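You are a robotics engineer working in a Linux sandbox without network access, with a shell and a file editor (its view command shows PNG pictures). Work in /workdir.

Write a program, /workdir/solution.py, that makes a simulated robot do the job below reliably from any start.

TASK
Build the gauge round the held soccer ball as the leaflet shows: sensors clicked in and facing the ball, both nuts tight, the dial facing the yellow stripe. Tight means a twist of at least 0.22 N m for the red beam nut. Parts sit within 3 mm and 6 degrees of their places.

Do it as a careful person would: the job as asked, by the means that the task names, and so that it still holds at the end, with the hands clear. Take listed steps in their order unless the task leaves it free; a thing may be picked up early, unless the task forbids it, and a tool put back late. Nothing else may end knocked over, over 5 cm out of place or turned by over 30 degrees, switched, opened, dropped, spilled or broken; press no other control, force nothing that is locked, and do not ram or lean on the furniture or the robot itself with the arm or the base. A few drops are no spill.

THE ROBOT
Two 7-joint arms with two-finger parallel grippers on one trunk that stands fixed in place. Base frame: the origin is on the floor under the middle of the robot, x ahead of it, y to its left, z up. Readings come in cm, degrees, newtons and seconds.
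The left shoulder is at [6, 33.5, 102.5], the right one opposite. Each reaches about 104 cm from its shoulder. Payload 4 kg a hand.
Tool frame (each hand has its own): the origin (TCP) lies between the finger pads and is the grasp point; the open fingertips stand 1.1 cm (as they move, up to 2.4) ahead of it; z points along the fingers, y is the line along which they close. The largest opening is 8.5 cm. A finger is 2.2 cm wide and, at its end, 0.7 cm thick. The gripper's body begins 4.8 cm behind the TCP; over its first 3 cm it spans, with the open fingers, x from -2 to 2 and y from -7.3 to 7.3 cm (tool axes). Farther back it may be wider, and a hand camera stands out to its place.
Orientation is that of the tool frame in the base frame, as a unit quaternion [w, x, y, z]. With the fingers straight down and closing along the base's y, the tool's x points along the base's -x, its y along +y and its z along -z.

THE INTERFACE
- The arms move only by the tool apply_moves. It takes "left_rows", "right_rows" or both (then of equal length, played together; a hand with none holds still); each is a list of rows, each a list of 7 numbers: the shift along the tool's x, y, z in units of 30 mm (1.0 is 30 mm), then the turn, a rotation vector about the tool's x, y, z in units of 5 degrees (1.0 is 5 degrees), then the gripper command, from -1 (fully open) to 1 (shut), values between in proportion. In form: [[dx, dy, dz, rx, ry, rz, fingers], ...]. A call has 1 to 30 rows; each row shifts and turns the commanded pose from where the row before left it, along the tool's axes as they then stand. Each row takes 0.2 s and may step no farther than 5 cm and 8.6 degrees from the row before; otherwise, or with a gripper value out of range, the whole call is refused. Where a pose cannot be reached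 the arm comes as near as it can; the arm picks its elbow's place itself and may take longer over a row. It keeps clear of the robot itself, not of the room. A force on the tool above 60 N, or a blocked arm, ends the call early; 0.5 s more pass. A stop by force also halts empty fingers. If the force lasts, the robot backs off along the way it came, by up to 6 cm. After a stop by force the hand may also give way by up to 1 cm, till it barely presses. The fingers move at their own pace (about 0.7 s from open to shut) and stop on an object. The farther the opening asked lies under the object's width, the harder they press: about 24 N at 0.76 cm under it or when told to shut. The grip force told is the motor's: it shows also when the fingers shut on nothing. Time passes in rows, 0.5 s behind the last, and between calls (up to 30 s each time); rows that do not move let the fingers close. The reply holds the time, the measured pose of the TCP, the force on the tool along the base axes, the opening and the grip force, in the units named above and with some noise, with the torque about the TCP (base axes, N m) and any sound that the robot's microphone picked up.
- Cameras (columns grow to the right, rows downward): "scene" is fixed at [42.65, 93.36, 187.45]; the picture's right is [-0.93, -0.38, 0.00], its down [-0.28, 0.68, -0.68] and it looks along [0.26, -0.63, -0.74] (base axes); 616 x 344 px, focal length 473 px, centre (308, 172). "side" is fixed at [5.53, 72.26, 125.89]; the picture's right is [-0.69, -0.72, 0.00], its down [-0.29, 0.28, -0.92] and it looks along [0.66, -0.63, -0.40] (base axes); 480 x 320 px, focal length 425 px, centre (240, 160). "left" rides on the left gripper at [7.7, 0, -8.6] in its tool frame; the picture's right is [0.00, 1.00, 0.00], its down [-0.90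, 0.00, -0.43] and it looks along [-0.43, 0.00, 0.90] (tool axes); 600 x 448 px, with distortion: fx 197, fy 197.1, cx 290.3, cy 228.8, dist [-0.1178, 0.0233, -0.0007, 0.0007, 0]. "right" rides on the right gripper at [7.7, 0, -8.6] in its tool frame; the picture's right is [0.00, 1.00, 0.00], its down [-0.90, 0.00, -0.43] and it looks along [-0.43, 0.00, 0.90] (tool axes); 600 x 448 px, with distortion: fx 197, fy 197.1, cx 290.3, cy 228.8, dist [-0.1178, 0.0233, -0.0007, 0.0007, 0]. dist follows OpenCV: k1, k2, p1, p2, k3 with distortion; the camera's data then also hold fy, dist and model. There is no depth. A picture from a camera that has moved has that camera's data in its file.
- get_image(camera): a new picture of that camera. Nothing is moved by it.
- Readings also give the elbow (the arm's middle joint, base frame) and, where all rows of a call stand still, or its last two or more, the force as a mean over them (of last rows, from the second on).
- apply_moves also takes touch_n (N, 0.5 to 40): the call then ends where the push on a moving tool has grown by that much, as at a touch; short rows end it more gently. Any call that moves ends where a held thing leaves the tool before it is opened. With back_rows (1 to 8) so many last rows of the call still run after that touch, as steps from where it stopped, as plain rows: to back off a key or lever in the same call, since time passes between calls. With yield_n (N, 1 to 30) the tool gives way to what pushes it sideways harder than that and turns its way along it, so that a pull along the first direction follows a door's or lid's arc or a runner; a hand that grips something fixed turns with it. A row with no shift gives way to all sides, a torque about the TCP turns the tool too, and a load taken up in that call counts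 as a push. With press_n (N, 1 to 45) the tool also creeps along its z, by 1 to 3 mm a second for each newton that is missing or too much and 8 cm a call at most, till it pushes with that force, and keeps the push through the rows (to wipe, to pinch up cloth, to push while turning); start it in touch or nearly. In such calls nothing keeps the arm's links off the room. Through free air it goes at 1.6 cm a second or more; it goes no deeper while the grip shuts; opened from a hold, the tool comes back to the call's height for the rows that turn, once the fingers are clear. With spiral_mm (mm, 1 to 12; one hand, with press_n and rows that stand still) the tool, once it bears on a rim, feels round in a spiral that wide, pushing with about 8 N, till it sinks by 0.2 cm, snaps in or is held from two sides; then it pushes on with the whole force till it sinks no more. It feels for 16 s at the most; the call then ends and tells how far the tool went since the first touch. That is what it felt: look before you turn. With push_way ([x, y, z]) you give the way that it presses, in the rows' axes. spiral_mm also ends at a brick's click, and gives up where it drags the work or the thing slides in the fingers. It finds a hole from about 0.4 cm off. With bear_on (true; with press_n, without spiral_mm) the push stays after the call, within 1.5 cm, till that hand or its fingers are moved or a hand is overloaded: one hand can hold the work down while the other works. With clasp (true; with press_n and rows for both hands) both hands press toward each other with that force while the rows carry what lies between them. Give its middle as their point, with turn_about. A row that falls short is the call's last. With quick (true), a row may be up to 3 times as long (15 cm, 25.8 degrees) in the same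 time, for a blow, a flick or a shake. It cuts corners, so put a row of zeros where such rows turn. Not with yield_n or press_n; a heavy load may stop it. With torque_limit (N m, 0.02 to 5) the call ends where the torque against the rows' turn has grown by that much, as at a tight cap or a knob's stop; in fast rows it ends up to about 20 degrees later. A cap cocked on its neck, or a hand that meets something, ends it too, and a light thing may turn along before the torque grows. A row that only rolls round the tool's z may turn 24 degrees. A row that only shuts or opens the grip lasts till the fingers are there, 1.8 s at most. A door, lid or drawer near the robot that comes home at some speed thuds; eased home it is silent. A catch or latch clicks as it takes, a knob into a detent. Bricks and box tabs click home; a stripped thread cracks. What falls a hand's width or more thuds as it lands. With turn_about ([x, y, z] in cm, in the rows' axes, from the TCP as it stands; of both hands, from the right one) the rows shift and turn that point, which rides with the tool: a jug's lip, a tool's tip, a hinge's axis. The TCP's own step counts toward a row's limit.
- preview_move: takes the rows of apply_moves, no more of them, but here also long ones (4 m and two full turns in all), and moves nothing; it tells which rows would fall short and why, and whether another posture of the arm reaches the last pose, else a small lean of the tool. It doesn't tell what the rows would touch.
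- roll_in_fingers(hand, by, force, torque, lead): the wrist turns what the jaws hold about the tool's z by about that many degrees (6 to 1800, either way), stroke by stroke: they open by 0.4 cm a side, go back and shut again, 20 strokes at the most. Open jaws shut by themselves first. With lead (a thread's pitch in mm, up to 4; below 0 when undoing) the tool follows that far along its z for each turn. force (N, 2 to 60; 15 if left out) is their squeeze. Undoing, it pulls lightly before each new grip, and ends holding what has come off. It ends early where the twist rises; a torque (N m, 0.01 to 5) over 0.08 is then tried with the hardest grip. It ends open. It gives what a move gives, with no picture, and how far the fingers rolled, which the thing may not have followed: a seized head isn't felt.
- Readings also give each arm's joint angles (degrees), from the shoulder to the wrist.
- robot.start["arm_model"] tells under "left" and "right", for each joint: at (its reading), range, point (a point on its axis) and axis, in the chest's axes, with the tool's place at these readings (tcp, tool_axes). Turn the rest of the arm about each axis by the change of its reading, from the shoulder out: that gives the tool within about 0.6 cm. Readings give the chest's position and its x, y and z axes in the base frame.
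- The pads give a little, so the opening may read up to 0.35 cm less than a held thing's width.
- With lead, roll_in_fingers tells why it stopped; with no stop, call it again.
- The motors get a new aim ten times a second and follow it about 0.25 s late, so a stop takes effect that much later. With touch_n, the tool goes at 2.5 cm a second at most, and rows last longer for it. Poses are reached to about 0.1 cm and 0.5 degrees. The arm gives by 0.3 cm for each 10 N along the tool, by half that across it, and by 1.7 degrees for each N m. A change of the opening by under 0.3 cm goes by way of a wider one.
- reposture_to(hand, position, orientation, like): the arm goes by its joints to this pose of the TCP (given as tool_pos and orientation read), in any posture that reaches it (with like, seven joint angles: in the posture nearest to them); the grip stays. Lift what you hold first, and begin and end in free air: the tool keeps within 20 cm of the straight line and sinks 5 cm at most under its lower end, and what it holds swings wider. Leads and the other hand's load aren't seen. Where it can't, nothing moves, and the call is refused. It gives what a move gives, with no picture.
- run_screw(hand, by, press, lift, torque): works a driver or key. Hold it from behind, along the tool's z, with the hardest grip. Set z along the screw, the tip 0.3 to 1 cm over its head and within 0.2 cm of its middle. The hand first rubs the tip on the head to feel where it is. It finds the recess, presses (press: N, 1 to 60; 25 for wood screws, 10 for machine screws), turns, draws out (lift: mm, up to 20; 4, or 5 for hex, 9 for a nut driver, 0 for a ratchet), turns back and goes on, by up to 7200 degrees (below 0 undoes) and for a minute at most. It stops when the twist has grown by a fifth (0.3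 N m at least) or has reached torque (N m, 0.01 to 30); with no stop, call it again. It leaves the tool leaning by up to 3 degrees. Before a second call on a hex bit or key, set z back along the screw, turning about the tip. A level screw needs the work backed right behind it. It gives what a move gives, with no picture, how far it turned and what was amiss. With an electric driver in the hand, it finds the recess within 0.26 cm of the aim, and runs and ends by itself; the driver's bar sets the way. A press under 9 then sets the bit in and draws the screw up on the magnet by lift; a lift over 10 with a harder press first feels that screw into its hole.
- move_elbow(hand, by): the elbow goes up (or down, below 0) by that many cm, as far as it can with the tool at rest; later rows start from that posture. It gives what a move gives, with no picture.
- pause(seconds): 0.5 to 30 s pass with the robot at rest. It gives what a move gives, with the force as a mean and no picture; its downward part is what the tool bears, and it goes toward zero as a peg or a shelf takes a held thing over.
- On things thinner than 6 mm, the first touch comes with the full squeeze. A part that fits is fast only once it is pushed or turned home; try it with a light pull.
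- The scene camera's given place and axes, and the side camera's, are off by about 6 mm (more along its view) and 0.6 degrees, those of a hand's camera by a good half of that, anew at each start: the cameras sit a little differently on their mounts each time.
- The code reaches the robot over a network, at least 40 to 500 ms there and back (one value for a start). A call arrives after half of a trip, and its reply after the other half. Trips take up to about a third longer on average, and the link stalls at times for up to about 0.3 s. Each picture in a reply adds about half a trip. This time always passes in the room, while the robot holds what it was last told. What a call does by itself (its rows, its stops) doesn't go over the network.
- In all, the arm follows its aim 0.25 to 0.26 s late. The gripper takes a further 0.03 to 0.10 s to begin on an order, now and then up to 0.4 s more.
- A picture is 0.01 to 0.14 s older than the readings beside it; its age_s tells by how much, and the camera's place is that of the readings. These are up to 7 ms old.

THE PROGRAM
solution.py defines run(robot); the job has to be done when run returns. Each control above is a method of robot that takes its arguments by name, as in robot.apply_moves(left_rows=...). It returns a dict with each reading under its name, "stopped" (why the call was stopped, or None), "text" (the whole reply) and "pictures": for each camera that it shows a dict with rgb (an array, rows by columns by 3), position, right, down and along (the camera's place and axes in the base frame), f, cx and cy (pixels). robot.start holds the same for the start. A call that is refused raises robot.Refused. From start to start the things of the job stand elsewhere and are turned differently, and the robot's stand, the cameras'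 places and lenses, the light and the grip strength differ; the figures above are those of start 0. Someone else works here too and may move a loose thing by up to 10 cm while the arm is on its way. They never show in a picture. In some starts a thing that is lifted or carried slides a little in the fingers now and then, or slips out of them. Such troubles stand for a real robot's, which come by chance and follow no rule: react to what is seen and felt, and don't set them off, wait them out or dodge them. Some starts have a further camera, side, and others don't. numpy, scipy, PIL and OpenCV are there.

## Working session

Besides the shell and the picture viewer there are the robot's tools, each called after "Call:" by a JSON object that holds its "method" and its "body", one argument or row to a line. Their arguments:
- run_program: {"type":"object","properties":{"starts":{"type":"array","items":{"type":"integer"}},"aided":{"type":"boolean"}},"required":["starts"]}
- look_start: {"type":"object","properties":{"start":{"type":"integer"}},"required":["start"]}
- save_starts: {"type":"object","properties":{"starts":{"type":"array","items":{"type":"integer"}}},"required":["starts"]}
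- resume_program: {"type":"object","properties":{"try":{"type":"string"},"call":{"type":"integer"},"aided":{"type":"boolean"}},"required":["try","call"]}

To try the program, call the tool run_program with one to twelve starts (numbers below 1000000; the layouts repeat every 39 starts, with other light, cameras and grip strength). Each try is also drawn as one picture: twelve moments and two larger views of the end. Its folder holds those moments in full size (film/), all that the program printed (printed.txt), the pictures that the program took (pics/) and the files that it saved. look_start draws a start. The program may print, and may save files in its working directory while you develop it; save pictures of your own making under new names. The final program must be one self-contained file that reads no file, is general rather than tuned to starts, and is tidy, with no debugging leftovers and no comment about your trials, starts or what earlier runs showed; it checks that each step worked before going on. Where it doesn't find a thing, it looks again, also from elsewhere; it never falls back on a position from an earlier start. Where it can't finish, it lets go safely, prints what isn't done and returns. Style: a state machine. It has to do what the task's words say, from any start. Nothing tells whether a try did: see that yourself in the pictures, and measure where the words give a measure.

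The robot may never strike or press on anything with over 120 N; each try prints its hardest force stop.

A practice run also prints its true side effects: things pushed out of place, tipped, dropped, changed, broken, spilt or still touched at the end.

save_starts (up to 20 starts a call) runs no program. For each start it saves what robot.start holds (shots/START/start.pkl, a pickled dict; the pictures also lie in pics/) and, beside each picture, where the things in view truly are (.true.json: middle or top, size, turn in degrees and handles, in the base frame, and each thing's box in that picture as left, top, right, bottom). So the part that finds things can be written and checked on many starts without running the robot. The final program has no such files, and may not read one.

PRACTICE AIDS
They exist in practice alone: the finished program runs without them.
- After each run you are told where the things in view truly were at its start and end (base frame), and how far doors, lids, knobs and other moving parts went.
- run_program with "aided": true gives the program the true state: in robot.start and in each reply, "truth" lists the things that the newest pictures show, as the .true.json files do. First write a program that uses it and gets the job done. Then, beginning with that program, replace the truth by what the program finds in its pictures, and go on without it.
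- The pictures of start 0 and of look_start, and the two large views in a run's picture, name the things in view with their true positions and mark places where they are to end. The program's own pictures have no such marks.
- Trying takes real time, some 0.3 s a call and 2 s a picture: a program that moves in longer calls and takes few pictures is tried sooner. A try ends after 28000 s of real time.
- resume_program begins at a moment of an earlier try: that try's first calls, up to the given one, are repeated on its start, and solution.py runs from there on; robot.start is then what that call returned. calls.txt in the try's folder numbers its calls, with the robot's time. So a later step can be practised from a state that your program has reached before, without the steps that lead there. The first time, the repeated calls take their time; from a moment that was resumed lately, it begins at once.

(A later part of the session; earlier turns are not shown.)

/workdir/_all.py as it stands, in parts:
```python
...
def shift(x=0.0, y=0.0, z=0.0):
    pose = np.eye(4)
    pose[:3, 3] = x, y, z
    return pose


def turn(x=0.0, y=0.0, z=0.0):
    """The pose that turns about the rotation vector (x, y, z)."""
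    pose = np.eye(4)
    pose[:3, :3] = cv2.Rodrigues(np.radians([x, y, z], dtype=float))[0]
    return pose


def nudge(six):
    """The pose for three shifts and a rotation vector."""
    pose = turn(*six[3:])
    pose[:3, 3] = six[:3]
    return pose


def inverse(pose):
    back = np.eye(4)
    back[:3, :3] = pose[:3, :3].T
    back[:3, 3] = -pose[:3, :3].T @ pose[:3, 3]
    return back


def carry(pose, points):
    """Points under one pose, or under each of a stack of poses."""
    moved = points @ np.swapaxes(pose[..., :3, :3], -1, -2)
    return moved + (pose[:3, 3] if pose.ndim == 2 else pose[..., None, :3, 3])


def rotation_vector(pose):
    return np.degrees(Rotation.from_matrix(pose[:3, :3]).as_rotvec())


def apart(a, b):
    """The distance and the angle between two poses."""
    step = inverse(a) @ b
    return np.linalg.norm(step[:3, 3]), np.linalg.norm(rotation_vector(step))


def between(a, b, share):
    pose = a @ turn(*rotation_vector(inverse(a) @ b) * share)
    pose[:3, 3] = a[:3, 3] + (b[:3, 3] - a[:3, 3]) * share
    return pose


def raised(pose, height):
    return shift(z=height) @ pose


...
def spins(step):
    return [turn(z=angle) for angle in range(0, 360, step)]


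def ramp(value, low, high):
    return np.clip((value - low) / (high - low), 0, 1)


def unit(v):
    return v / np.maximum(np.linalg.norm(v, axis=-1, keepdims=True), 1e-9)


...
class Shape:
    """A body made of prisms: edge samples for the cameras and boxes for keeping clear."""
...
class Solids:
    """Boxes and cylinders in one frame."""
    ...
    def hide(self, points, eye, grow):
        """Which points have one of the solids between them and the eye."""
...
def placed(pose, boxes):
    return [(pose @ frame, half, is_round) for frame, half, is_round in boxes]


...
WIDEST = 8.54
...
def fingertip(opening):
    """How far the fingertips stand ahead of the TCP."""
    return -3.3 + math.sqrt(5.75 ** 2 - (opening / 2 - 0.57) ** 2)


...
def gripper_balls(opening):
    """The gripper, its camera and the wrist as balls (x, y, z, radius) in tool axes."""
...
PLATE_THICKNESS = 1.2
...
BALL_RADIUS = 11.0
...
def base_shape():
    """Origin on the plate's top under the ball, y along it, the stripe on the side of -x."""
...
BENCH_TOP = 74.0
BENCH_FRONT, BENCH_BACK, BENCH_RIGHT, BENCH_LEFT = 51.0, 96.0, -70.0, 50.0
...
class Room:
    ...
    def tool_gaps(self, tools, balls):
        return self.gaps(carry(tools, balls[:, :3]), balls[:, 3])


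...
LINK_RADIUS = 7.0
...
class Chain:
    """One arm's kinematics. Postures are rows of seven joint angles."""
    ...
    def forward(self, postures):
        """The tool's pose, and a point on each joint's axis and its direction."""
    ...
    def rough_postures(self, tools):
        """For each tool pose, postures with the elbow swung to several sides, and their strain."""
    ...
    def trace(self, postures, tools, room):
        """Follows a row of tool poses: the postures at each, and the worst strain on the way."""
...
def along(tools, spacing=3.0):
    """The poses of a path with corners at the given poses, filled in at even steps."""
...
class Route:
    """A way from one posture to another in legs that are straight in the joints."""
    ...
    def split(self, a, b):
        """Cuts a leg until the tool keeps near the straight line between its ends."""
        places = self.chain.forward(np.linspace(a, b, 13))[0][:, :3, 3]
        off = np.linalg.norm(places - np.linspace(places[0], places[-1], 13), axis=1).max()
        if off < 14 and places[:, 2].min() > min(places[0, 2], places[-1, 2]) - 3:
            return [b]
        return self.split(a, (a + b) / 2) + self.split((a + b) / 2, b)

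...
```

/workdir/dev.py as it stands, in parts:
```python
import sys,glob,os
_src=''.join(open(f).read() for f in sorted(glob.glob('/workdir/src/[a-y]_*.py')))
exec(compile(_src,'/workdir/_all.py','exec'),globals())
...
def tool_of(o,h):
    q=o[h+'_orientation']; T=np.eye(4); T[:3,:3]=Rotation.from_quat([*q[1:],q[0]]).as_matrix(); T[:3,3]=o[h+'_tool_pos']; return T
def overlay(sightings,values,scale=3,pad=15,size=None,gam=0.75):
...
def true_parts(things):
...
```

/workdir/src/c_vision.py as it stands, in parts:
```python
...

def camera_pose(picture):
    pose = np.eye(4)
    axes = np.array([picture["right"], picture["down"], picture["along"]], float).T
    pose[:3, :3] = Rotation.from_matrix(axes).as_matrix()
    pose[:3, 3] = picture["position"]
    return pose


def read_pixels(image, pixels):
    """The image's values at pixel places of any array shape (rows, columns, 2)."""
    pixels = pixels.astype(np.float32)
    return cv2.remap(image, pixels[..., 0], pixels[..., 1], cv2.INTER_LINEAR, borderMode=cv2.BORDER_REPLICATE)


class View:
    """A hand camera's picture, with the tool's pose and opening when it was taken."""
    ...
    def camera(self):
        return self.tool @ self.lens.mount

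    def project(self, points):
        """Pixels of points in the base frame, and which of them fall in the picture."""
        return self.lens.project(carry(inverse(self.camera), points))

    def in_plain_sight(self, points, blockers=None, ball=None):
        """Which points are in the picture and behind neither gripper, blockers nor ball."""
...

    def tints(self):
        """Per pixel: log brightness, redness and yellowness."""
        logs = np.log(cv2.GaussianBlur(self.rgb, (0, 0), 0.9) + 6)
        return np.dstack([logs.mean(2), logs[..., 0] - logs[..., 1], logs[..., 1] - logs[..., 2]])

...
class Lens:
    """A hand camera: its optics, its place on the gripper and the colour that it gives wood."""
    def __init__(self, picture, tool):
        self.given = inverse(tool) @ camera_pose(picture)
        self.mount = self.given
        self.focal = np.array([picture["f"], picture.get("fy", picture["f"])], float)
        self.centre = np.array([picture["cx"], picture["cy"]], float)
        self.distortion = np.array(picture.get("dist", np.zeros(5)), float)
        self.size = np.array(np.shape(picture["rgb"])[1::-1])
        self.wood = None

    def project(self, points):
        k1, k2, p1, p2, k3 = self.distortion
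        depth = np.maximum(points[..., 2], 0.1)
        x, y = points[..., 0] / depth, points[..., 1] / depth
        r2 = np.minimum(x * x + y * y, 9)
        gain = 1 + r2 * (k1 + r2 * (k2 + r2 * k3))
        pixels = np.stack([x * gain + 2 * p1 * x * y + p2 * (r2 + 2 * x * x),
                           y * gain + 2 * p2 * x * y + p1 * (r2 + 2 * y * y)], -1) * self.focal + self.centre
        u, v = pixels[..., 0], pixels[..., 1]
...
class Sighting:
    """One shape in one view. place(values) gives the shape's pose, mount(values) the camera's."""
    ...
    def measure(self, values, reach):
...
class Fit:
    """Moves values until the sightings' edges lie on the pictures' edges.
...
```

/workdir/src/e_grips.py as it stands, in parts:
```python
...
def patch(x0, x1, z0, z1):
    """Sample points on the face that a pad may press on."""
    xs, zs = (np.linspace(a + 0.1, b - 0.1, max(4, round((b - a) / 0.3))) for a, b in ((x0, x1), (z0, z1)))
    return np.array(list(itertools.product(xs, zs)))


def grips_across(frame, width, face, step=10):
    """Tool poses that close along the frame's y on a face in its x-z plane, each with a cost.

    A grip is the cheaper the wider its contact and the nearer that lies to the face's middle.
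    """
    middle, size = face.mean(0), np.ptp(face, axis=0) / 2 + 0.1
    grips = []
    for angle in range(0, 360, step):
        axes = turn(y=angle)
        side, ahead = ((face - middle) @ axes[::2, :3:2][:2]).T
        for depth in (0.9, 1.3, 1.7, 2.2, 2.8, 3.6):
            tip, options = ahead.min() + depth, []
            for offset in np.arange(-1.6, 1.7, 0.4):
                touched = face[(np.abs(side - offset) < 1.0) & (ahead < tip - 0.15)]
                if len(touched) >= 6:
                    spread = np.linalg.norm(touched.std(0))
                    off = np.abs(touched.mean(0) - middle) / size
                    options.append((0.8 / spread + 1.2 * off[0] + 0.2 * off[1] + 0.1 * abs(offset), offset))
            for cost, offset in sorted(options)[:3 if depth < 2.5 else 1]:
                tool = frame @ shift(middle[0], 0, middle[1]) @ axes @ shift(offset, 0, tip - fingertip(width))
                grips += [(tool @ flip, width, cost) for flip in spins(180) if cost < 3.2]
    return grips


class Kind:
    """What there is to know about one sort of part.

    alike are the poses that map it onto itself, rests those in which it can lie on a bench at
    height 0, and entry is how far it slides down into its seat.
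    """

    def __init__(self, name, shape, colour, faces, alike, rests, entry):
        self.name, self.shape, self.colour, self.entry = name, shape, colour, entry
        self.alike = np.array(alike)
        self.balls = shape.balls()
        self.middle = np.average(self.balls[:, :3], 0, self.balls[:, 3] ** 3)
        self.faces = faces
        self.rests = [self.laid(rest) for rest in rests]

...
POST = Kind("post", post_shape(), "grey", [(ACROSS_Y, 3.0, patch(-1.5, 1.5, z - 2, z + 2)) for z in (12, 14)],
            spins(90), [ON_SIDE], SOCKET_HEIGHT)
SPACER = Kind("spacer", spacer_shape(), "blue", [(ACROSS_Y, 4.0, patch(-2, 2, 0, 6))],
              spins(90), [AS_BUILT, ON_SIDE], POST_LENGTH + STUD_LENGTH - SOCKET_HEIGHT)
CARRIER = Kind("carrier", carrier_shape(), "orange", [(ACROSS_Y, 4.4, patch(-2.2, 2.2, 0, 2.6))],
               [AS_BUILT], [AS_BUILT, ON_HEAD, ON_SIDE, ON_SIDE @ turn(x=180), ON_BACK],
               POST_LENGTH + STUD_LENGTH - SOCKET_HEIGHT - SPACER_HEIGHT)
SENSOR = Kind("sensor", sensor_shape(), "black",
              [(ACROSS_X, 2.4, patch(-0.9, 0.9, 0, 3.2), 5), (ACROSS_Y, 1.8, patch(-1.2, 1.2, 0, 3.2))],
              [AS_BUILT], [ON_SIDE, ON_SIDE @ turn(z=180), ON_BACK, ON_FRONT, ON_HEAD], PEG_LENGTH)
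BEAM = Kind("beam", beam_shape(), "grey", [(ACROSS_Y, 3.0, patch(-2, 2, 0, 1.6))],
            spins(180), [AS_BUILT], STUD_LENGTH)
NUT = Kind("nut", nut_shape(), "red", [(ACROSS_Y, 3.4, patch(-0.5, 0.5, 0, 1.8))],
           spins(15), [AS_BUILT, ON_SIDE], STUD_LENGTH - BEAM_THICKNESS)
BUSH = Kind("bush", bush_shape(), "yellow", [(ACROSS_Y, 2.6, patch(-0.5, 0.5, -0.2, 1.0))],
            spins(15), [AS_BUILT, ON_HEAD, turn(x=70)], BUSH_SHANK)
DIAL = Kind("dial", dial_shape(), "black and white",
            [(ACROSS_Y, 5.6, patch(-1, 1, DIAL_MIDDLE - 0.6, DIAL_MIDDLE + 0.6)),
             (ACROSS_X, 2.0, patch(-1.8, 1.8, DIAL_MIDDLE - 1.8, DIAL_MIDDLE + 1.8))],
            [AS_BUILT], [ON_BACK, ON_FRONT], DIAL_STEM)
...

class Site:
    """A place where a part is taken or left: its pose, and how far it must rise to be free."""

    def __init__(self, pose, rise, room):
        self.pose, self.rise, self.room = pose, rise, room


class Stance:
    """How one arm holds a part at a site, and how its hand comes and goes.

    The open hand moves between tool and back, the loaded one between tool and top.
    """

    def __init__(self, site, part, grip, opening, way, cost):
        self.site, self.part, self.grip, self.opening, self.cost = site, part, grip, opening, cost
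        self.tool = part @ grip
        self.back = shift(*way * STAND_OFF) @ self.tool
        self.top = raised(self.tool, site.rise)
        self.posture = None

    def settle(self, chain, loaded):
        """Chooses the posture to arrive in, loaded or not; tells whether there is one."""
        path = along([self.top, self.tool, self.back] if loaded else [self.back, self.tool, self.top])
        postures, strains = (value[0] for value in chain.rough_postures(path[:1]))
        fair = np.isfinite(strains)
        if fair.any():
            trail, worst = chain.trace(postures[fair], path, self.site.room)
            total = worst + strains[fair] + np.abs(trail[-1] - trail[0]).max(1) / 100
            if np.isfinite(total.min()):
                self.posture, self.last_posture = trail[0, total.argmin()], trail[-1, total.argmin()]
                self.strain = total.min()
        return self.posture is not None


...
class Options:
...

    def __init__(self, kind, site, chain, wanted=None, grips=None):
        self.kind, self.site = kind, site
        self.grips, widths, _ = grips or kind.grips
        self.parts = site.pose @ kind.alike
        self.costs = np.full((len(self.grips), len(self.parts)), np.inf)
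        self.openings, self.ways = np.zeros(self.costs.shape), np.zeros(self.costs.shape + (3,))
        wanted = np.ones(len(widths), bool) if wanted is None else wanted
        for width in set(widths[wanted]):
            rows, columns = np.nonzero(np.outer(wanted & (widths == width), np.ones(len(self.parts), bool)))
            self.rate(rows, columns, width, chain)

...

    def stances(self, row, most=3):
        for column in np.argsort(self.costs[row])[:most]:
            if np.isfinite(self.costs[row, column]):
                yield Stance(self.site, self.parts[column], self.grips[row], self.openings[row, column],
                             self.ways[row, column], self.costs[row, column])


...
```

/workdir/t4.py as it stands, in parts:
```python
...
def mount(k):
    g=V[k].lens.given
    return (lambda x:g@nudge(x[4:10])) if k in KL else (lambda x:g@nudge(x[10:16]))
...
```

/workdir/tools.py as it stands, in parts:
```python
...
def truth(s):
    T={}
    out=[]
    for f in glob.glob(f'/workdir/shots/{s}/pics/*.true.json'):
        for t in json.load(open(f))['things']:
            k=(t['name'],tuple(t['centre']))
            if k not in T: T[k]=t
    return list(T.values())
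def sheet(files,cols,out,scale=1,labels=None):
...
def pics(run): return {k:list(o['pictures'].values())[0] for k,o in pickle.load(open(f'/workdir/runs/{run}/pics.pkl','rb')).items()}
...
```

```bash
cd /workdir && python3 - <<'E'
s=open('src/e_grips.py').read()
a=s.index('def grips_across'); b=s.index('class Kind')
s=s[:a]+'''def bargains(costs, drawbacks):
    """Those choices that are clearly cheaper than all with a smaller drawback."""
    chosen, least = set(), np.inf
    for i in np.lexsort((costs, np.round(drawbacks / 0.08))):
        if costs[i] < least - 0.07:
            chosen.add(i)
            least = costs[i]
    return chosen


def grips_across(frame, width, face, step=10):
    """Tool poses that close along the frame's y on a face in its x-z plane, each with a cost.

    A grip is the cheaper the wider its contact and the nearer that lies to the face's middle.
    Dearer ones are kept where they reach less far in or less far down.
    """
    middle, size = face.mean(0), np.ptp(face, axis=0) / 2 + 0.1
    depths, offsets = np.array(list(itertools.product(np.geomspace(0.7, 3.7, 16), np.arange(-1.6, 1.7, 0.2)))).T
    grips = []
    for angle in range(0, 360, step):
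        axes = turn(y=angle)
        side, ahead = ((face - middle) @ axes[::2, :3:2][:2]).T
        tips = ahead.min() + depths
        touched = (np.abs(side - offsets[:, None]) < 1.0) & (ahead < tips[:, None] - 0.15)
        share = touched / np.maximum(touched.sum(1, keepdims=True), 1)
        centre = share @ face
        spread = np.sqrt(np.maximum(share @ (face ** 2).sum(1) - (centre ** 2).sum(1), 1e-3))
        costs = 0.8 / spread + np.abs(centre - middle) / size @ [1.2, 0.2] + 0.1 * np.abs(offsets)
        costs[costs > 3.2] = np.inf
        drop = -tips * axes[2, 2] - offsets * axes[2, 0]
        for i in bargains(costs, depths) | bargains(costs, drop):
            tool = frame @ shift(middle[0], 0, middle[1]) @ axes @ shift(offsets[i], 0, tips[i] - fingertip(width))
            grips += [(tool @ flip, width, costs[i]) for flip in spins(180)]
    return grips


'''+s[b:]
s=s.replace("round((b - a) / 0.3)","round((b - a) / 0.2)")
a=s.index('class Site'); b=s.index('class Stance')
s=s[:a]+'''class Site:
    """Poses at which a part may be taken or left, and how far it must rise from them to be free."""

    def __init__(self, poses, rise, room):
        self.poses, self.rise, self.room = np.reshape(poses, (-1, 4, 4)), rise, room


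'''+s[b:]
s=s.replace('''    def __init__(self, kind, site, chain, wanted=None, grips=None):
        self.kind, self.site = kind, site
        self.grips, widths, _ = grips or kind.grips
        self.parts = site.pose @ kind.alike
''','''    def __init__(self, kind, site, chain, wanted=None):
        self.kind, self.site = kind, site
        self.grips, widths, _ = kind.grips
        self.parts = (site.poses[:, None] @ kind.alike).reshape(-1, 4, 4)
''')
s=s.replace('''    def stances(self, row, most=3):
        for column in np.argsort(self.costs[row])[:most]:
            if np.isfinite(self.costs[row, column]):''','''    def cheapest_grips(self, count):
        """The cheapest grips, at most two for each way of pointing the tool."""
        totals, wanted = self.kind.grips[2] + self.least, np.zeros(len(self.grips), bool)
        for row in np.argsort(totals)[:np.isfinite(totals).sum()]:
            same = np.abs(self.grips[wanted, :3, :3] - self.grips[row, :3, :3]).max((1, 2)) < 0.01
            wanted[row] = same.sum() < 2 and wanted.sum() < count
        return wanted

    def by_pose(self):
        """For each of the site's poses, the cost of each grip there."""
        return self.costs.reshape(len(self.grips), len(self.site.poses), -1).min(2).T

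    def stances(self, row, most=3):
        for column in np.argsort(self.costs[row])[:most]:
            if np.isfinite(self.costs[row, column]):''')
s=s.replace('''    def __init__(self, name, shape, colour, faces, alike, rests, entry):
        self.name, self.shape, self.colour, self.entry = name, shape, colour, entry''','''    def __init__(self, name, shape, colour, faces, alike, rests, entry):
        self.name, self.shape, self.colour, self.entry = name, shape, colour, entry
        self.coarse = np.random.default_rng(0).permutation(len(shape.points))[:160]''')
open('src/e_grips.py','w').write(s)

s=open('src/c_vision.py').read()
s=s.replace('''    def tints(self):''','''    def on_level(self, pixels, height):
        """Where the rays through pixels come down to a height."""
        rays = self.lens.rays(pixels) @ self.camera[:3, :3].T
        eye = self.camera[:3, 3]
        return eye + rays * ((height - eye[2]) / np.minimum(rays[:, 2], -1e-3))[:, None]

    def open_pixels(self, boxes=(), ball=None):
        """1 where a pixel shows neither the gripper nor one of the boxes nor the ball."""
        rays, eye = self.lens.grid, self.lens.mount[:3, 3]
        hidden = self.gripper.hide(eye + 200 * rays @ self.lens.mount[:3, :3].T, eye, 0.15)
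        rays, eye = rays @ self.camera[:3, :3].T, self.camera[:3, 3]
        for solid in boxes:
            way = solid[0][:3, 3] - eye
            near = rays @ way > math.sqrt(max(way @ way - solid[1] @ solid[1], 0))
            hidden[near] |= Solids([solid]).hide(eye + 200 * rays[near], eye, 0.0)
        if ball is not None:
            hidden |= rays @ (ball - eye) > math.sqrt(max((ball - eye) @ (ball - eye) - BALL_RADIUS ** 2, 0))
        hidden = hidden.reshape(-1, len(range(1, self.lens.size[0], GRID))).astype(np.uint8)
        hidden = cv2.dilate(cv2.resize(hidden, None, fx=GRID, fy=GRID, interpolation=cv2.INTER_NEAREST), np.ones((3, 3)))
        shown = np.zeros(self.rgb.shape[:2], np.float32)
        height, width = np.minimum(shown.shape, hidden.shape) - 3
        shown[3:height, 3:width] = 1 - hidden[3:height, 3:width]
        return shown

    def tints(self):''')
s=s.replace('''        self.wood = None
''','''        self.wood = None
        columns, rows = np.meshgrid(*(np.arange(1, size, GRID) for size in self.size))
        self.grid = self.rays(np.c_[columns.ravel(), rows.ravel()])

    def rays(self, pixels):
        matrix = np.array([[self.focal[0], 0, self.centre[0]], [0, self.focal[1], self.centre[1]], [0, 0, 1]])
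        flat = cv2.undistortPointsIter(pixels[:, None].astype(float), matrix, self.distortion, None, None,
                                       (cv2.TERM_CRITERIA_COUNT, 25, 0))[:, 0]
        return unit(np.c_[flat, np.ones(len(flat))])
''')
s=s.replace('''def camera_pose(picture):''','''GRID = 3    # masks are worked out for every third pixel


def camera_pose(picture):''')
open('src/c_vision.py','w').write(s)
E
cat > src/f_finding.py <<'E'


# --------------------------------------------------------------------------- finding things

DICE = np.random.default_rng(1)


def on_bench(points, margin=0.0):
    x, y = points[..., 0], points[..., 1]
    return (x > BENCH_FRONT + margin) & (x < BENCH_BACK + 10) & (y > BENCH_RIGHT + margin) & (y < BENCH_LEFT - margin)


def wood_tint(views):
    """The bench's colour in one camera: the warmer half of what lies where the bench is."""
    samples = []
    for view in views:
        rows, columns = (index[::40] for index in np.nonzero(view.open_pixels()))
        samples.append(view.tints()[rows, columns][on_bench(view.on_level(np.c_[columns, rows], BENCH_TOP), 2)])
    samples = np.concatenate(samples)
    warmth = samples[:, 1] + samples[:, 2]
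    return np.median(samples[warmth > np.median(warmth)], 0)


def tint_at(views, colour, points):
    """The mean likeness to a colour of what the views show at some points."""
    values = [read_pixels(view.likeness(colour), view.project(points)[0][None])[0, view.in_plain_sight(points)]
              for view in views]
    return np.concatenate(values + [[0.0]]).mean()


def find_stripe(views):
    """The base's rough pose from its yellow stripe, or None."""
    top = BENCH_TOP + PLATE_THICKNESS
    points = np.concatenate([view.on_level(np.argwhere(view.likeness("yellow") * view.open_pixels() > 0.5)[:, ::-1], top)
                             for view in views if (view.likeness("yellow") > 0.5).any()] + [np.zeros((0, 3))])
    points = np.unique(np.round(points[on_bench(points), :2] * 4), axis=0) / 4
    if len(points) < 60:
        return None
    pairs = points[DICE.integers(len(points), size=(300, 2))]
    across = unit(pairs[:, 0] - pairs[:, 1])[:, ::-1] * [1, -1]
    near = np.abs(((points - pairs[:, :1]) * across[:, None]).sum(2)) < 0.7
    points = points[near[(near.sum(1) * across.any(1)).argmax()]]
    way = np.linalg.svd(points - points.mean(0), full_matrices=False)[2][0]
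    places = np.sort((points - points.mean(0)) @ way)
    start = places[(np.searchsorted(places, places + 40.5) - np.arange(len(places))).argmax()]
    end = places[places < start + 40.5][-1]
    if end - start < 37:
        return None
    middle = shift(*(points.mean(0) + way * (start + end) / 2), top) @ turn(z=math.degrees(math.atan2(way[1], way[0])))
    plate = np.array([[-3.5, y, 0] for y in (-21, -14, -12, 12, 14, 21)])
    return max((middle @ turn(z=side) @ shift(5.5) for side in (90, -90)),
               key=lambda pose: tint_at(views, "grey", carry(pose, plate)))


def resemblance(view, shown, kind, poses, reach):
    """For each pose, summed over its edges in sight: how well they show, and their number.

    An edge counts for its contrast, a silhouette also for the part's colour ending there.
    reach is in pixels to either side.
    """
    shape, some, eye = kind.shape, kind.coarse, view.camera[:3, 3]
    eyes = np.einsum("nij,ni->nj", poses[:, :3, :3], eye - poses[:, :3, 3])
    toward = unit(eyes[:, None] - shape.points[some])
    a, b = (toward * shape.normals_a[some]).sum(2), (toward * shape.normals_b[some]).sum(2)
    pose, edge = np.nonzero((a * b < 0) | ((np.minimum(a, b) > 0.2) & (shape.kinds[some] == Shape.OUTLINE)))
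    silhouette, sample = (a * b < 0)[pose, edge], some[edge]
    out = np.cross(shape.tangents[sample], toward[pose, edge])
    out *= np.sign((out * (shape.normals_a + shape.normals_b)[sample]).sum(1) + 1e-9)[:, None]
    to_camera = (inverse(view.camera) @ poses)[pose]
    points = np.einsum("nij,nj->ni", to_camera[:, :3, :3], shape.points[sample]) + to_camera[:, :3, 3]
    pixels, inside = view.lens.project(points)
    step = reach * unit(view.lens.project(points + 0.05 * np.einsum("nij,nj->ni", to_camera[:, :3, :3], out))[0] - pixels)

    def read(image, side):
        columns, rows = np.clip(np.round(pixels + side * step), 0, view.lens.size - 1).astype(int).T
        return image[rows, columns]

    likeness = view.likeness(kind.colour)
    weight = inside * read(shown, 1) * read(shown, -1)
    contrast = ramp(np.linalg.norm(read(view.smooth, 1) - read(view.smooth, -1), axis=1), 8, 40)
    colour = read(likeness, -1) - 0.7 * read(likeness, 1)
    merit = np.where(silhouette, 0.3 * contrast + 0.7 * colour, contrast * 0.8)
    return np.bincount(pose, weight * merit, len(poses)), np.bincount(pose, weight, len(poses))


def jostle(poses, pivot, frame, spread):
    """Each pose moved by chance along the frame's axes and turned about its pivot."""
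    steps = DICE.normal(size=(len(poses), 6)) * spread
    turns = Rotation.from_rotvec(steps[:, 3:] @ frame[:3, :3].T, degrees=True).as_matrix()
    pivots, moved = carry(poses, pivot[None])[:, 0], poses.copy()
    moved[:, :3, :3] = turns @ poses[:, :3, :3]
    moved[:, :3, 3] = pivots + steps[:, :3] @ frame[:3, :3].T - moved[:, :3, :3] @ pivot
    return moved


class Freedom:
    """How far a part's pose may be off, along and about a frame's axes, round a pivot in the part."""

    def __init__(self, spread, pivot, frame=np.eye(4)):
        self.spread, self.pivot, self.frame = np.array(spread, float), np.asarray(pivot, float), frame

    def mover(self, pose):
        at = self.frame.copy()
        at[:3, 3] = carry(pose, self.pivot)
        rest = inverse(at) @ pose
        return lambda values: at @ nudge(values[:6]) @ rest


def lying(kind):
    """The freedom of a part that rests on something level."""
    size = np.linalg.norm(np.ptp(kind.shape.points, axis=0))
    return Freedom([0.7, 0.7, 0.02, 0.1, 0.1, min(20, 90 / size)], kind.middle)


class Match:
    """A part's pose that fits some views, and how sure it is."""

    def __init__(self, pose, fit, score):
        self.pose, self.support, self.count, self.doubt, self.score = pose, fit.support, fit.count, fit.doubt, score
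        self.merit = self.support + score

    @property
    def sure(self):
        return self.count >= 25 and self.support > 0.5 and self.merit > 1.1


class Search:
    """Looks for one kind of part in some views; boxes and the ball are known things in them."""

    def __init__(self, views, kind, boxes, ball):
        self.views, self.kind, self.ball = views, kind, ball
        self.blockers = Solids(boxes) if boxes else None
        self.shown = [view.open_pixels(boxes, ball) for view in views]

    def scores(self, poses, reach):
        sums, counts = np.sum([resemblance(view, shown, self.kind, poses, reach)
                               for view, shown in zip(self.views, self.shown)], 0)
        return sums / (counts + 8)

    def scatter(self, rests, count):
        """Poses by chance that put some bit of the part where its colour shows."""
        poses = [np.zeros((0, 4, 4))]
        for view, shown in zip(self.views, self.shown):
            pixels = np.argwhere(view.likeness(self.kind.colour) * shown > 0.6)[:, ::-1]
            pixels = pixels[on_bench(view.on_level(pixels, BENCH_TOP + 2), -2)] if len(pixels) else pixels
            if len(pixels) > 20:
                laid = np.array(spins(2))[DICE.integers(180, size=count)] @ np.array(rests)[DICE.integers(len(rests), size=count)]
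                bits = self.kind.shape.points[DICE.integers(len(self.kind.shape.points), size=count)]
                bits = np.einsum("nij,nj->ni", laid[:, :3, :3], 0.7 * bits + 0.3 * self.kind.middle) + laid[:, :3, 3]
                laid[:, :2, 3] += (view.on_level(DICE.choice(pixels, count), bits[:, 2]) - bits)[:, :2]
                poses.append(laid[on_bench(carry(laid, self.kind.middle[None])[:, 0])])
        return np.concatenate(poses)

    def breed(self, poses, freedom, families=6):
        """Improves the best few unlike poses by trial, from coarse to fine."""
        scores, heads = self.scores(poses, 4), []
        middles = carry(poses, self.kind.middle[None])[:, 0]
        while len(heads) < families and scores.max(initial=0) > 0.15:
            best = scores.argmax()
            heads.append(poses[best])
            turned = np.abs(poses[:, :3, :3] - poses[best, :3, :3]).max((1, 2)) > 0.5
            scores[(np.linalg.norm(middles - middles[best], axis=1) < 2) & ~turned] = 0
        heads = np.reshape(heads, (-1, 4, 4))
        for scale, reach in ((1, 4), (0.7, 3), (0.4, 3), (0.25, 2), (0.12, 1.5)):
            if len(heads):
                young = jostle(np.repeat(heads, 60, 0), freedom.pivot, freedom.frame, freedom.spread * scale)
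                young[::60] = heads
                heads = young[self.scores(young, reach).reshape(-1, 60).argmax(1) + 60 * np.arange(len(heads))]
        return heads

    def fit(self, pose, freedom, reaches=(3, 2, 2)):
        place = freedom.mover(pose)
        fit = Fit([Sighting(view, self.kind.shape, place, self.blockers, self.ball) for view in self.views],
                  freedom.spread, reaches=reaches)
        pose = place(fit.values)
        return Match(pose, fit, self.scores(pose[None], 2)[0])

    def best_of(self, poses, freedom, most=4):
        order = np.argsort(-self.scores(poses, 2))[:most] if len(poses) else []
        return max((self.fit(poses[i], freedom) for i in order), key=lambda match: match.merit, default=None)

    def near(self, pose, freedom):
        """The part where it is thought to be, or as far from there as its freedom lets it be."""
        match = self.fit(pose, freedom, (4, 3, 2, 2))
        tries = jostle(np.tile(pose, (500, 1, 1)), freedom.pivot, freedom.frame, freedom.spread)
        other = self.best_of(self.breed(tries, Freedom(freedom.spread / 2, freedom.pivot, freedom.frame), 2), freedom)
        return other if other and other.merit > match.merit + 0.04 else match

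    def anywhere(self, rests):
        """The best match among the part's poses at rest, wherever on the bench it is."""
        freedom = lying(self.kind)
        heads = self.breed(self.scatter(rests, 2400 // len(self.views)), freedom, 10)
        if not len(heads):
            return None
        best = heads[self.scores(heads, 2).argmax()]
        middle = carry(best, self.kind.middle)[:2]
        others = np.array([shift(*middle) @ spin @ rest for rest in rests for spin in spins(15)]
                          + [shift(*middle) @ turn(z=180) @ shift(*-middle) @ best])
        return self.best_of(np.concatenate([best[None], self.breed(others, freedom)]), freedom, 6)
E
cat > src/g_arm.py <<'E'


# --------------------------------------------------------------------------- driving an arm

class Setback(Exception):
    """A step did not go as planned; the job takes stock and tries again."""


class Arm:
    """One arm with its gripper and camera. aimed is the pose that the arm was last sent to."""

    def __init__(self, robot, hand, readings):
        self.robot, self.hand, self.readings = robot, hand, readings
        self.chain = Chain(robot.start, hand)
        self.lens = Lens(robot.start["pictures"][hand], self.tool)
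        self.aimed, self.fingers, self.reply = self.tool, -1.0, ""
        self.load = self.held = None    # the Part in the fingers, and its pose in tool axes

    def reading(self, name):
        return np.array(self.readings[f"{self.hand}_{name}"], float)

    @property
    def tool(self):
        w, x, y, z = self.reading("orientation")
        pose = shift(*self.reading("tool_pos"))
        pose[:3, :3] = Rotation.from_quat([x, y, z, w]).as_matrix()
        return pose

    @property
    def posture(self):
        return self.reading("joint angles")

    @property
    def opening(self):
        return min(float(self.reading("gripper_width")), WIDEST)

    def balls(self):
        """The hand and its load as balls in tool axes."""
        balls = gripper_balls(round(self.opening, 1))
        if self.load is None:
            return balls
        load = self.load.kind.balls
        return np.r_[balls, np.c_[carry(self.held, load[:, :3]), load[:, 3]]]

    def bulk(self):
        """The whole arm as a few large balls in the base frame."""
        links = self.chain.links(self.chain.forward(self.posture[None])[1])[0]
        hand = np.array([[0, 0, -2, 8.5], [3, 0, -12, 9.5], [0, 0, -22, 6]])
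        return np.r_[np.c_[links, np.full(len(links), LINK_RADIUS)], np.c_[carry(self.tool, hand[:, :3]), hand[:, 3]]]

    def call(self, control, **arguments):
        """Runs one control; tells why it stopped, or None."""
        reply = getattr(self.robot, control)(**arguments)
        self.readings.update(reply)
        self.reply = reply["text"]
        LOG.call(self, control, arguments, reply)  # dev
        return reply["stopped"]

    def look(self):
        picture = self.robot.get_image(camera=self.hand)["pictures"][self.hand]
        LOG.picture(self, picture)  # dev
        return View(picture, self.lens, self.opening)

    def play(self, tools, **guards):
        """Sends the tool through poses, one row for each."""
        for first in range(0, len(tools), 30):
            path = [self.aimed, *tools[first:first + 30]]
            steps = [inverse(a) @ b for a, b in zip(path, path[1:])]
            rows = [[*(step[:3, 3] / 3).tolist(), *(rotation_vector(step) / 5).tolist(), self.fingers] for step in steps]
            stopped = self.call("apply_moves", **{f"{self.hand}_rows": rows}, **guards)
            if stopped or guards.keys() & {"press_n", "yield_n"}:
                self.aimed = self.tool
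                return stopped
            self.aimed = path[-1]
        return None

    def glide(self, *tools, step=2.0, **guards):
        """Moves the tool in straight lines through poses."""
        return self.play(along([self.aimed, *tools], step)[1:], **guards)

    def glide_freely(self, *tools, step=2.0):
        """The same through free air, where nothing should stop it."""
        stopped = self.glide(*tools, step=step)
        if stopped:
            raise Setback(stopped)
        distance, angle = apart(self.aimed, self.tool)
        self.aimed = between(self.aimed, self.tool, 0.3 if distance < 0.3 and angle < 1 else 1)

    def open_to(self, opening):
        self.fingers = float(np.clip(1 - 2 * opening / WIDEST, -1, 1))
        return self.play([self.aimed])

    def down(self):
        """Straight down, in tool axes."""
        return (-self.aimed[2, :3]).tolist()

    def travel(self, goal, room):
        """Goes to a posture by a route that keeps clear of the room."""
        load = None if self.load is None else carry(self.held, self.load.kind.middle)
        legs = Route(self.chain, room, self.balls(), self.posture, goal, load).legs()
        if legs is None:
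            raise Setback(f"no clear way for the {self.hand} arm")
        for posture, tool in zip(legs, self.chain.forward(np.array(legs))[0]):
            x, y, z, w = Rotation.from_matrix(tool[:3, :3]).as_quat().tolist()
            stopped = self.call("reposture_to", hand=self.hand, position=tool[:3, 3].tolist(),
                                orientation=[w, x, y, z], like=posture.tolist())
            self.aimed = self.tool
            if stopped or np.abs(self.posture - posture).max() > 12:
                raise Setback(stopped or f"the {self.hand} arm took another posture")

    def go(self, tool, room):
        """Goes to a tool pose in the easiest posture."""
        postures, strains = (value[0] for value in self.chain.rough_postures(tool[None]))
        trail, worst = self.chain.trace(postures, [tool], room)
        costs = strains + worst + np.abs(trail[0] - self.posture).max(1) / 150
        if not np.isfinite(costs.min()) or room.tool_gaps(tool[None], self.balls())[0] < 0.5:
            raise Setback(f"the {self.hand} arm cannot go to its next place")
        if apart(self.tool, tool) > (0.5, 0) or apart(self.tool, tool)[1] > 2:
            self.travel(trail[0, costs.argmin()], room)
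E
cat > devlog.py <<'E'
import pickle,time,os,re
import numpy as np
from scipy.spatial.transform import Rotation
np.set_printoptions(precision=2,suppress=True,linewidth=250)
class Log:
    def __init__(s): s.f=None; s.n=0; s.pics=0; s.t=0; s.tag=''
    def __call__(s,*a):
        if s.f is None: s.f=open('log.txt' if '/runs/' in os.getcwd() else '/dev/stdout','a')
        print(*[('%.2f'%x if isinstance(x,float) else x) for x in a],file=s.f,flush=True)
    def call(s,arm,control,k,o):
        s.n+=1; h=arm.hand; s.t=o['time']
        g={a:(np.round(b,2).tolist()) for a,b in k.items() if not a.endswith('rows') and a not in('hand','position','orientation','like','push_way','turn_about')}
        n=len(k.get(h+'_rows',[])); extra=[l for l in o['text'].split('\n') if not re.match(r'(time|left|right|chest|stopped|truth)',l)]
        s(f"  #{s.n} t{o['time']} {h[0]} {control[:5]}{n or ''} {g or ''} p{np.array(o[h+'_tool_pos'])} F{o.get(h+'_mean force',o[h+'_wrist_force'])} T{o[h+'_wrist_torque']} w{o[h+'_gripper_width']}/{o[h+'_grasp_force']}",(o['stopped'] or '').replace('the commanded pose','cp')[:170],'|'.join(extra)[:300])
    def picture(s,arm,p):
        s.n+=1; s.pics+=1
        q={k:v for k,v in p.items() if k!='rgb'}
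        import cv2
        cv2.imwrite(f'p{s.n:04d}.png',np.asarray(p['rgb'])[...,::-1])
        pickle.dump(dict(pic=q,hand=arm.hand,opening=arm.opening,given=arm.lens.given,mount=arm.lens.mount,wood=arm.lens.wood,held=arm.held,tag=s.tag),open(f'p{s.n:04d}.pkl','wb'))
        s(f"  #{s.n} picture {arm.hand}")
LOG=Log()
def desc(T):
    z=T[:3,2]; return 'p%s yaw%.0f pitch%.0f %s'%(T[:3,3].round(1),np.degrees(np.arctan2(z[1],z[0])),np.degrees(np.arccos(np.clip(-z[2],-1,1))),'camup' if T[2,0]>0 else 'camdown')
def six(T): return '%s%s'%(T[:3,3].round(2),np.degrees(Rotation.from_matrix(T[:3,:3]).as_rotvec()).round(1))
E
python3 - <<'E'
s=open('/workdir/dev.py').read()
s=s.replace("_src=''.join","from devlog import *\n_src=''.join")
s+='''
def load_view(run,n,lens=None):
    d=pickle.load(open(f'/workdir/runs/{run}/p{n:04d}.pkl','rb')); p=d['pic']; p['rgb']=cv2.imread(f'/workdir/runs/{run}/p{n:04d}.png')[...,::-1].copy()
    if lens is None:
        lens=Lens(p,camera_pose(p)@inverse(d['given'])); lens.mount=d['mount']; lens.wood=d['wood']
    v=View(p,lens,d['opening']); v.d=d; return v
def show(v,kind,pose,size=400,pad=20,**k):
    s=Sighting(v,kind.shape,lambda x:pose,**k); s.measure(None,2)
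    return overlay([s],None,size=size,pad=pad) if len(s.points) else np.zeros((10,10,3),np.uint8)
'''
open('/workdir/dev.py','w').write(s)
E
cat > t10.py <<'E'
from dev import *
import time
B=shift(71.83,-9.81,75.2); ball=np.array([71.8,-9.8,90.1]); bb=placed(B,base_shape().boxes)
for s in map(int,sys.argv[1:]):
    st=pickle.load(open(f'shots/{s}/start.pkl','rb')); P=pics(f'006_start{s}')
    L={h:Lens(st['pictures'][h],tool_of(st,h)) for h in ('left','right')}
    V={'left':[View(P['ovl'],L['left'],8.54)],'right':[View(P['ovr'],L['right'],8.54)]}
    for h in L: L[h].wood=wood_tint(V[h])
    VV=V['left']+V['right']+[View(P['own0_-1'],L['right'],8.54)]
    b=find_stripe(VV); print(s,L['left'].wood,L['right'].wood,None if b is None else six(b))
    ims=[]
    for v in VV[:2]:
        m=v.open_pixels(bb,ball); ims.append((v.rgb*(0.4+0.6*m[...,None])).astype(np.uint8))
        ims.append((255*np.dstack([v.likeness('red')+v.likeness('yellow')+v.likeness('orange'),v.likeness('yellow')+.5*v.likeness('orange'),v.likeness('blue')]).clip(0,1)).astype(np.uint8))
        ims.append((255*np.dstack([v.likeness('black'),v.likeness('grey'),v.likeness('grey')])).astype(np.uint8))
    sheet(ims,3,'v/a.png')
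    T=true_parts(truth(s)); boxes=list(bb)
    for K,n in ((SPACER,2),(CARRIER,2),(NUT,2),(BUSH,1),(BEAM,1),(POST,2),(DIAL,1),(SENSOR,2)):
        for i in range(n):
            t=time.time(); rests=[raised(r,74) for r in K.rests]
            if K in (DIAL,SENSOR): rests+=[shift(*-K.middle[:2],78.2)]*3
            m=Search(VV[:2],K,boxes,ball).anywhere(rests)
            if m is None: print(K.name,None); continue
            e=min(((apart(p@a,m.pose)) for k,p in T if k is K for a in K.alike),key=lambda e:e[0]+e[1]/20)
            print('  ',K.name,'err %.2f %.1f'%e,'sup %.2f n %d sc %.2f'%(m.support,m.count,m.score),'t%.1f'%(time.time()-t))
            boxes+=placed(m.pose,K.shape.boxes)
E
python3 t10.py 0
```

```text
0 [4.721 0.151 0.313] [4.605 0.15  0.31 ] [72.09 -9.98 75.2 ][0.  0.  0.2]
   spacer err 0.44 0.3 sup 0.86 n 124 sc 0.82 t1.1
   spacer err 0.42 0.5 sup 0.86 n 153 sc 0.77 t1.1
   carrier err 2.63 179.7 sup 0.95 n 176 sc 0.74 t1.1
   carrier err 0.27 0.1 sup 0.87 n 148 sc 0.70 t1.1
   nut err 0.15 6.4 sup 0.81 n 101 sc 0.73 t0.8
   nut err 0.25 4.8 sup 0.93 n 115 sc 0.72 t0.8
   bush err 0.31 2.1 sup 0.79 n 114 sc 0.71 t0.9
   beam err 0.12 0.7 sup 0.89 n 234 sc 0.83 t1.4
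   post err 0.51 0.5 sup 0.61 n 127 sc 0.65 t1.2
   post err 25.33 179.9 sup 0.52 n 171 sc 0.53 t1.1
   dial err 0.35 0.7 sup 0.96 n 55 sc 0.59 t0.9
   sensor err 0.21 2.5 sup 0.92 n 156 sc 0.64 t1.3
   sensor err 0.26 1.5 sup 0.94 n 117 sc 0.63 t1.3
```

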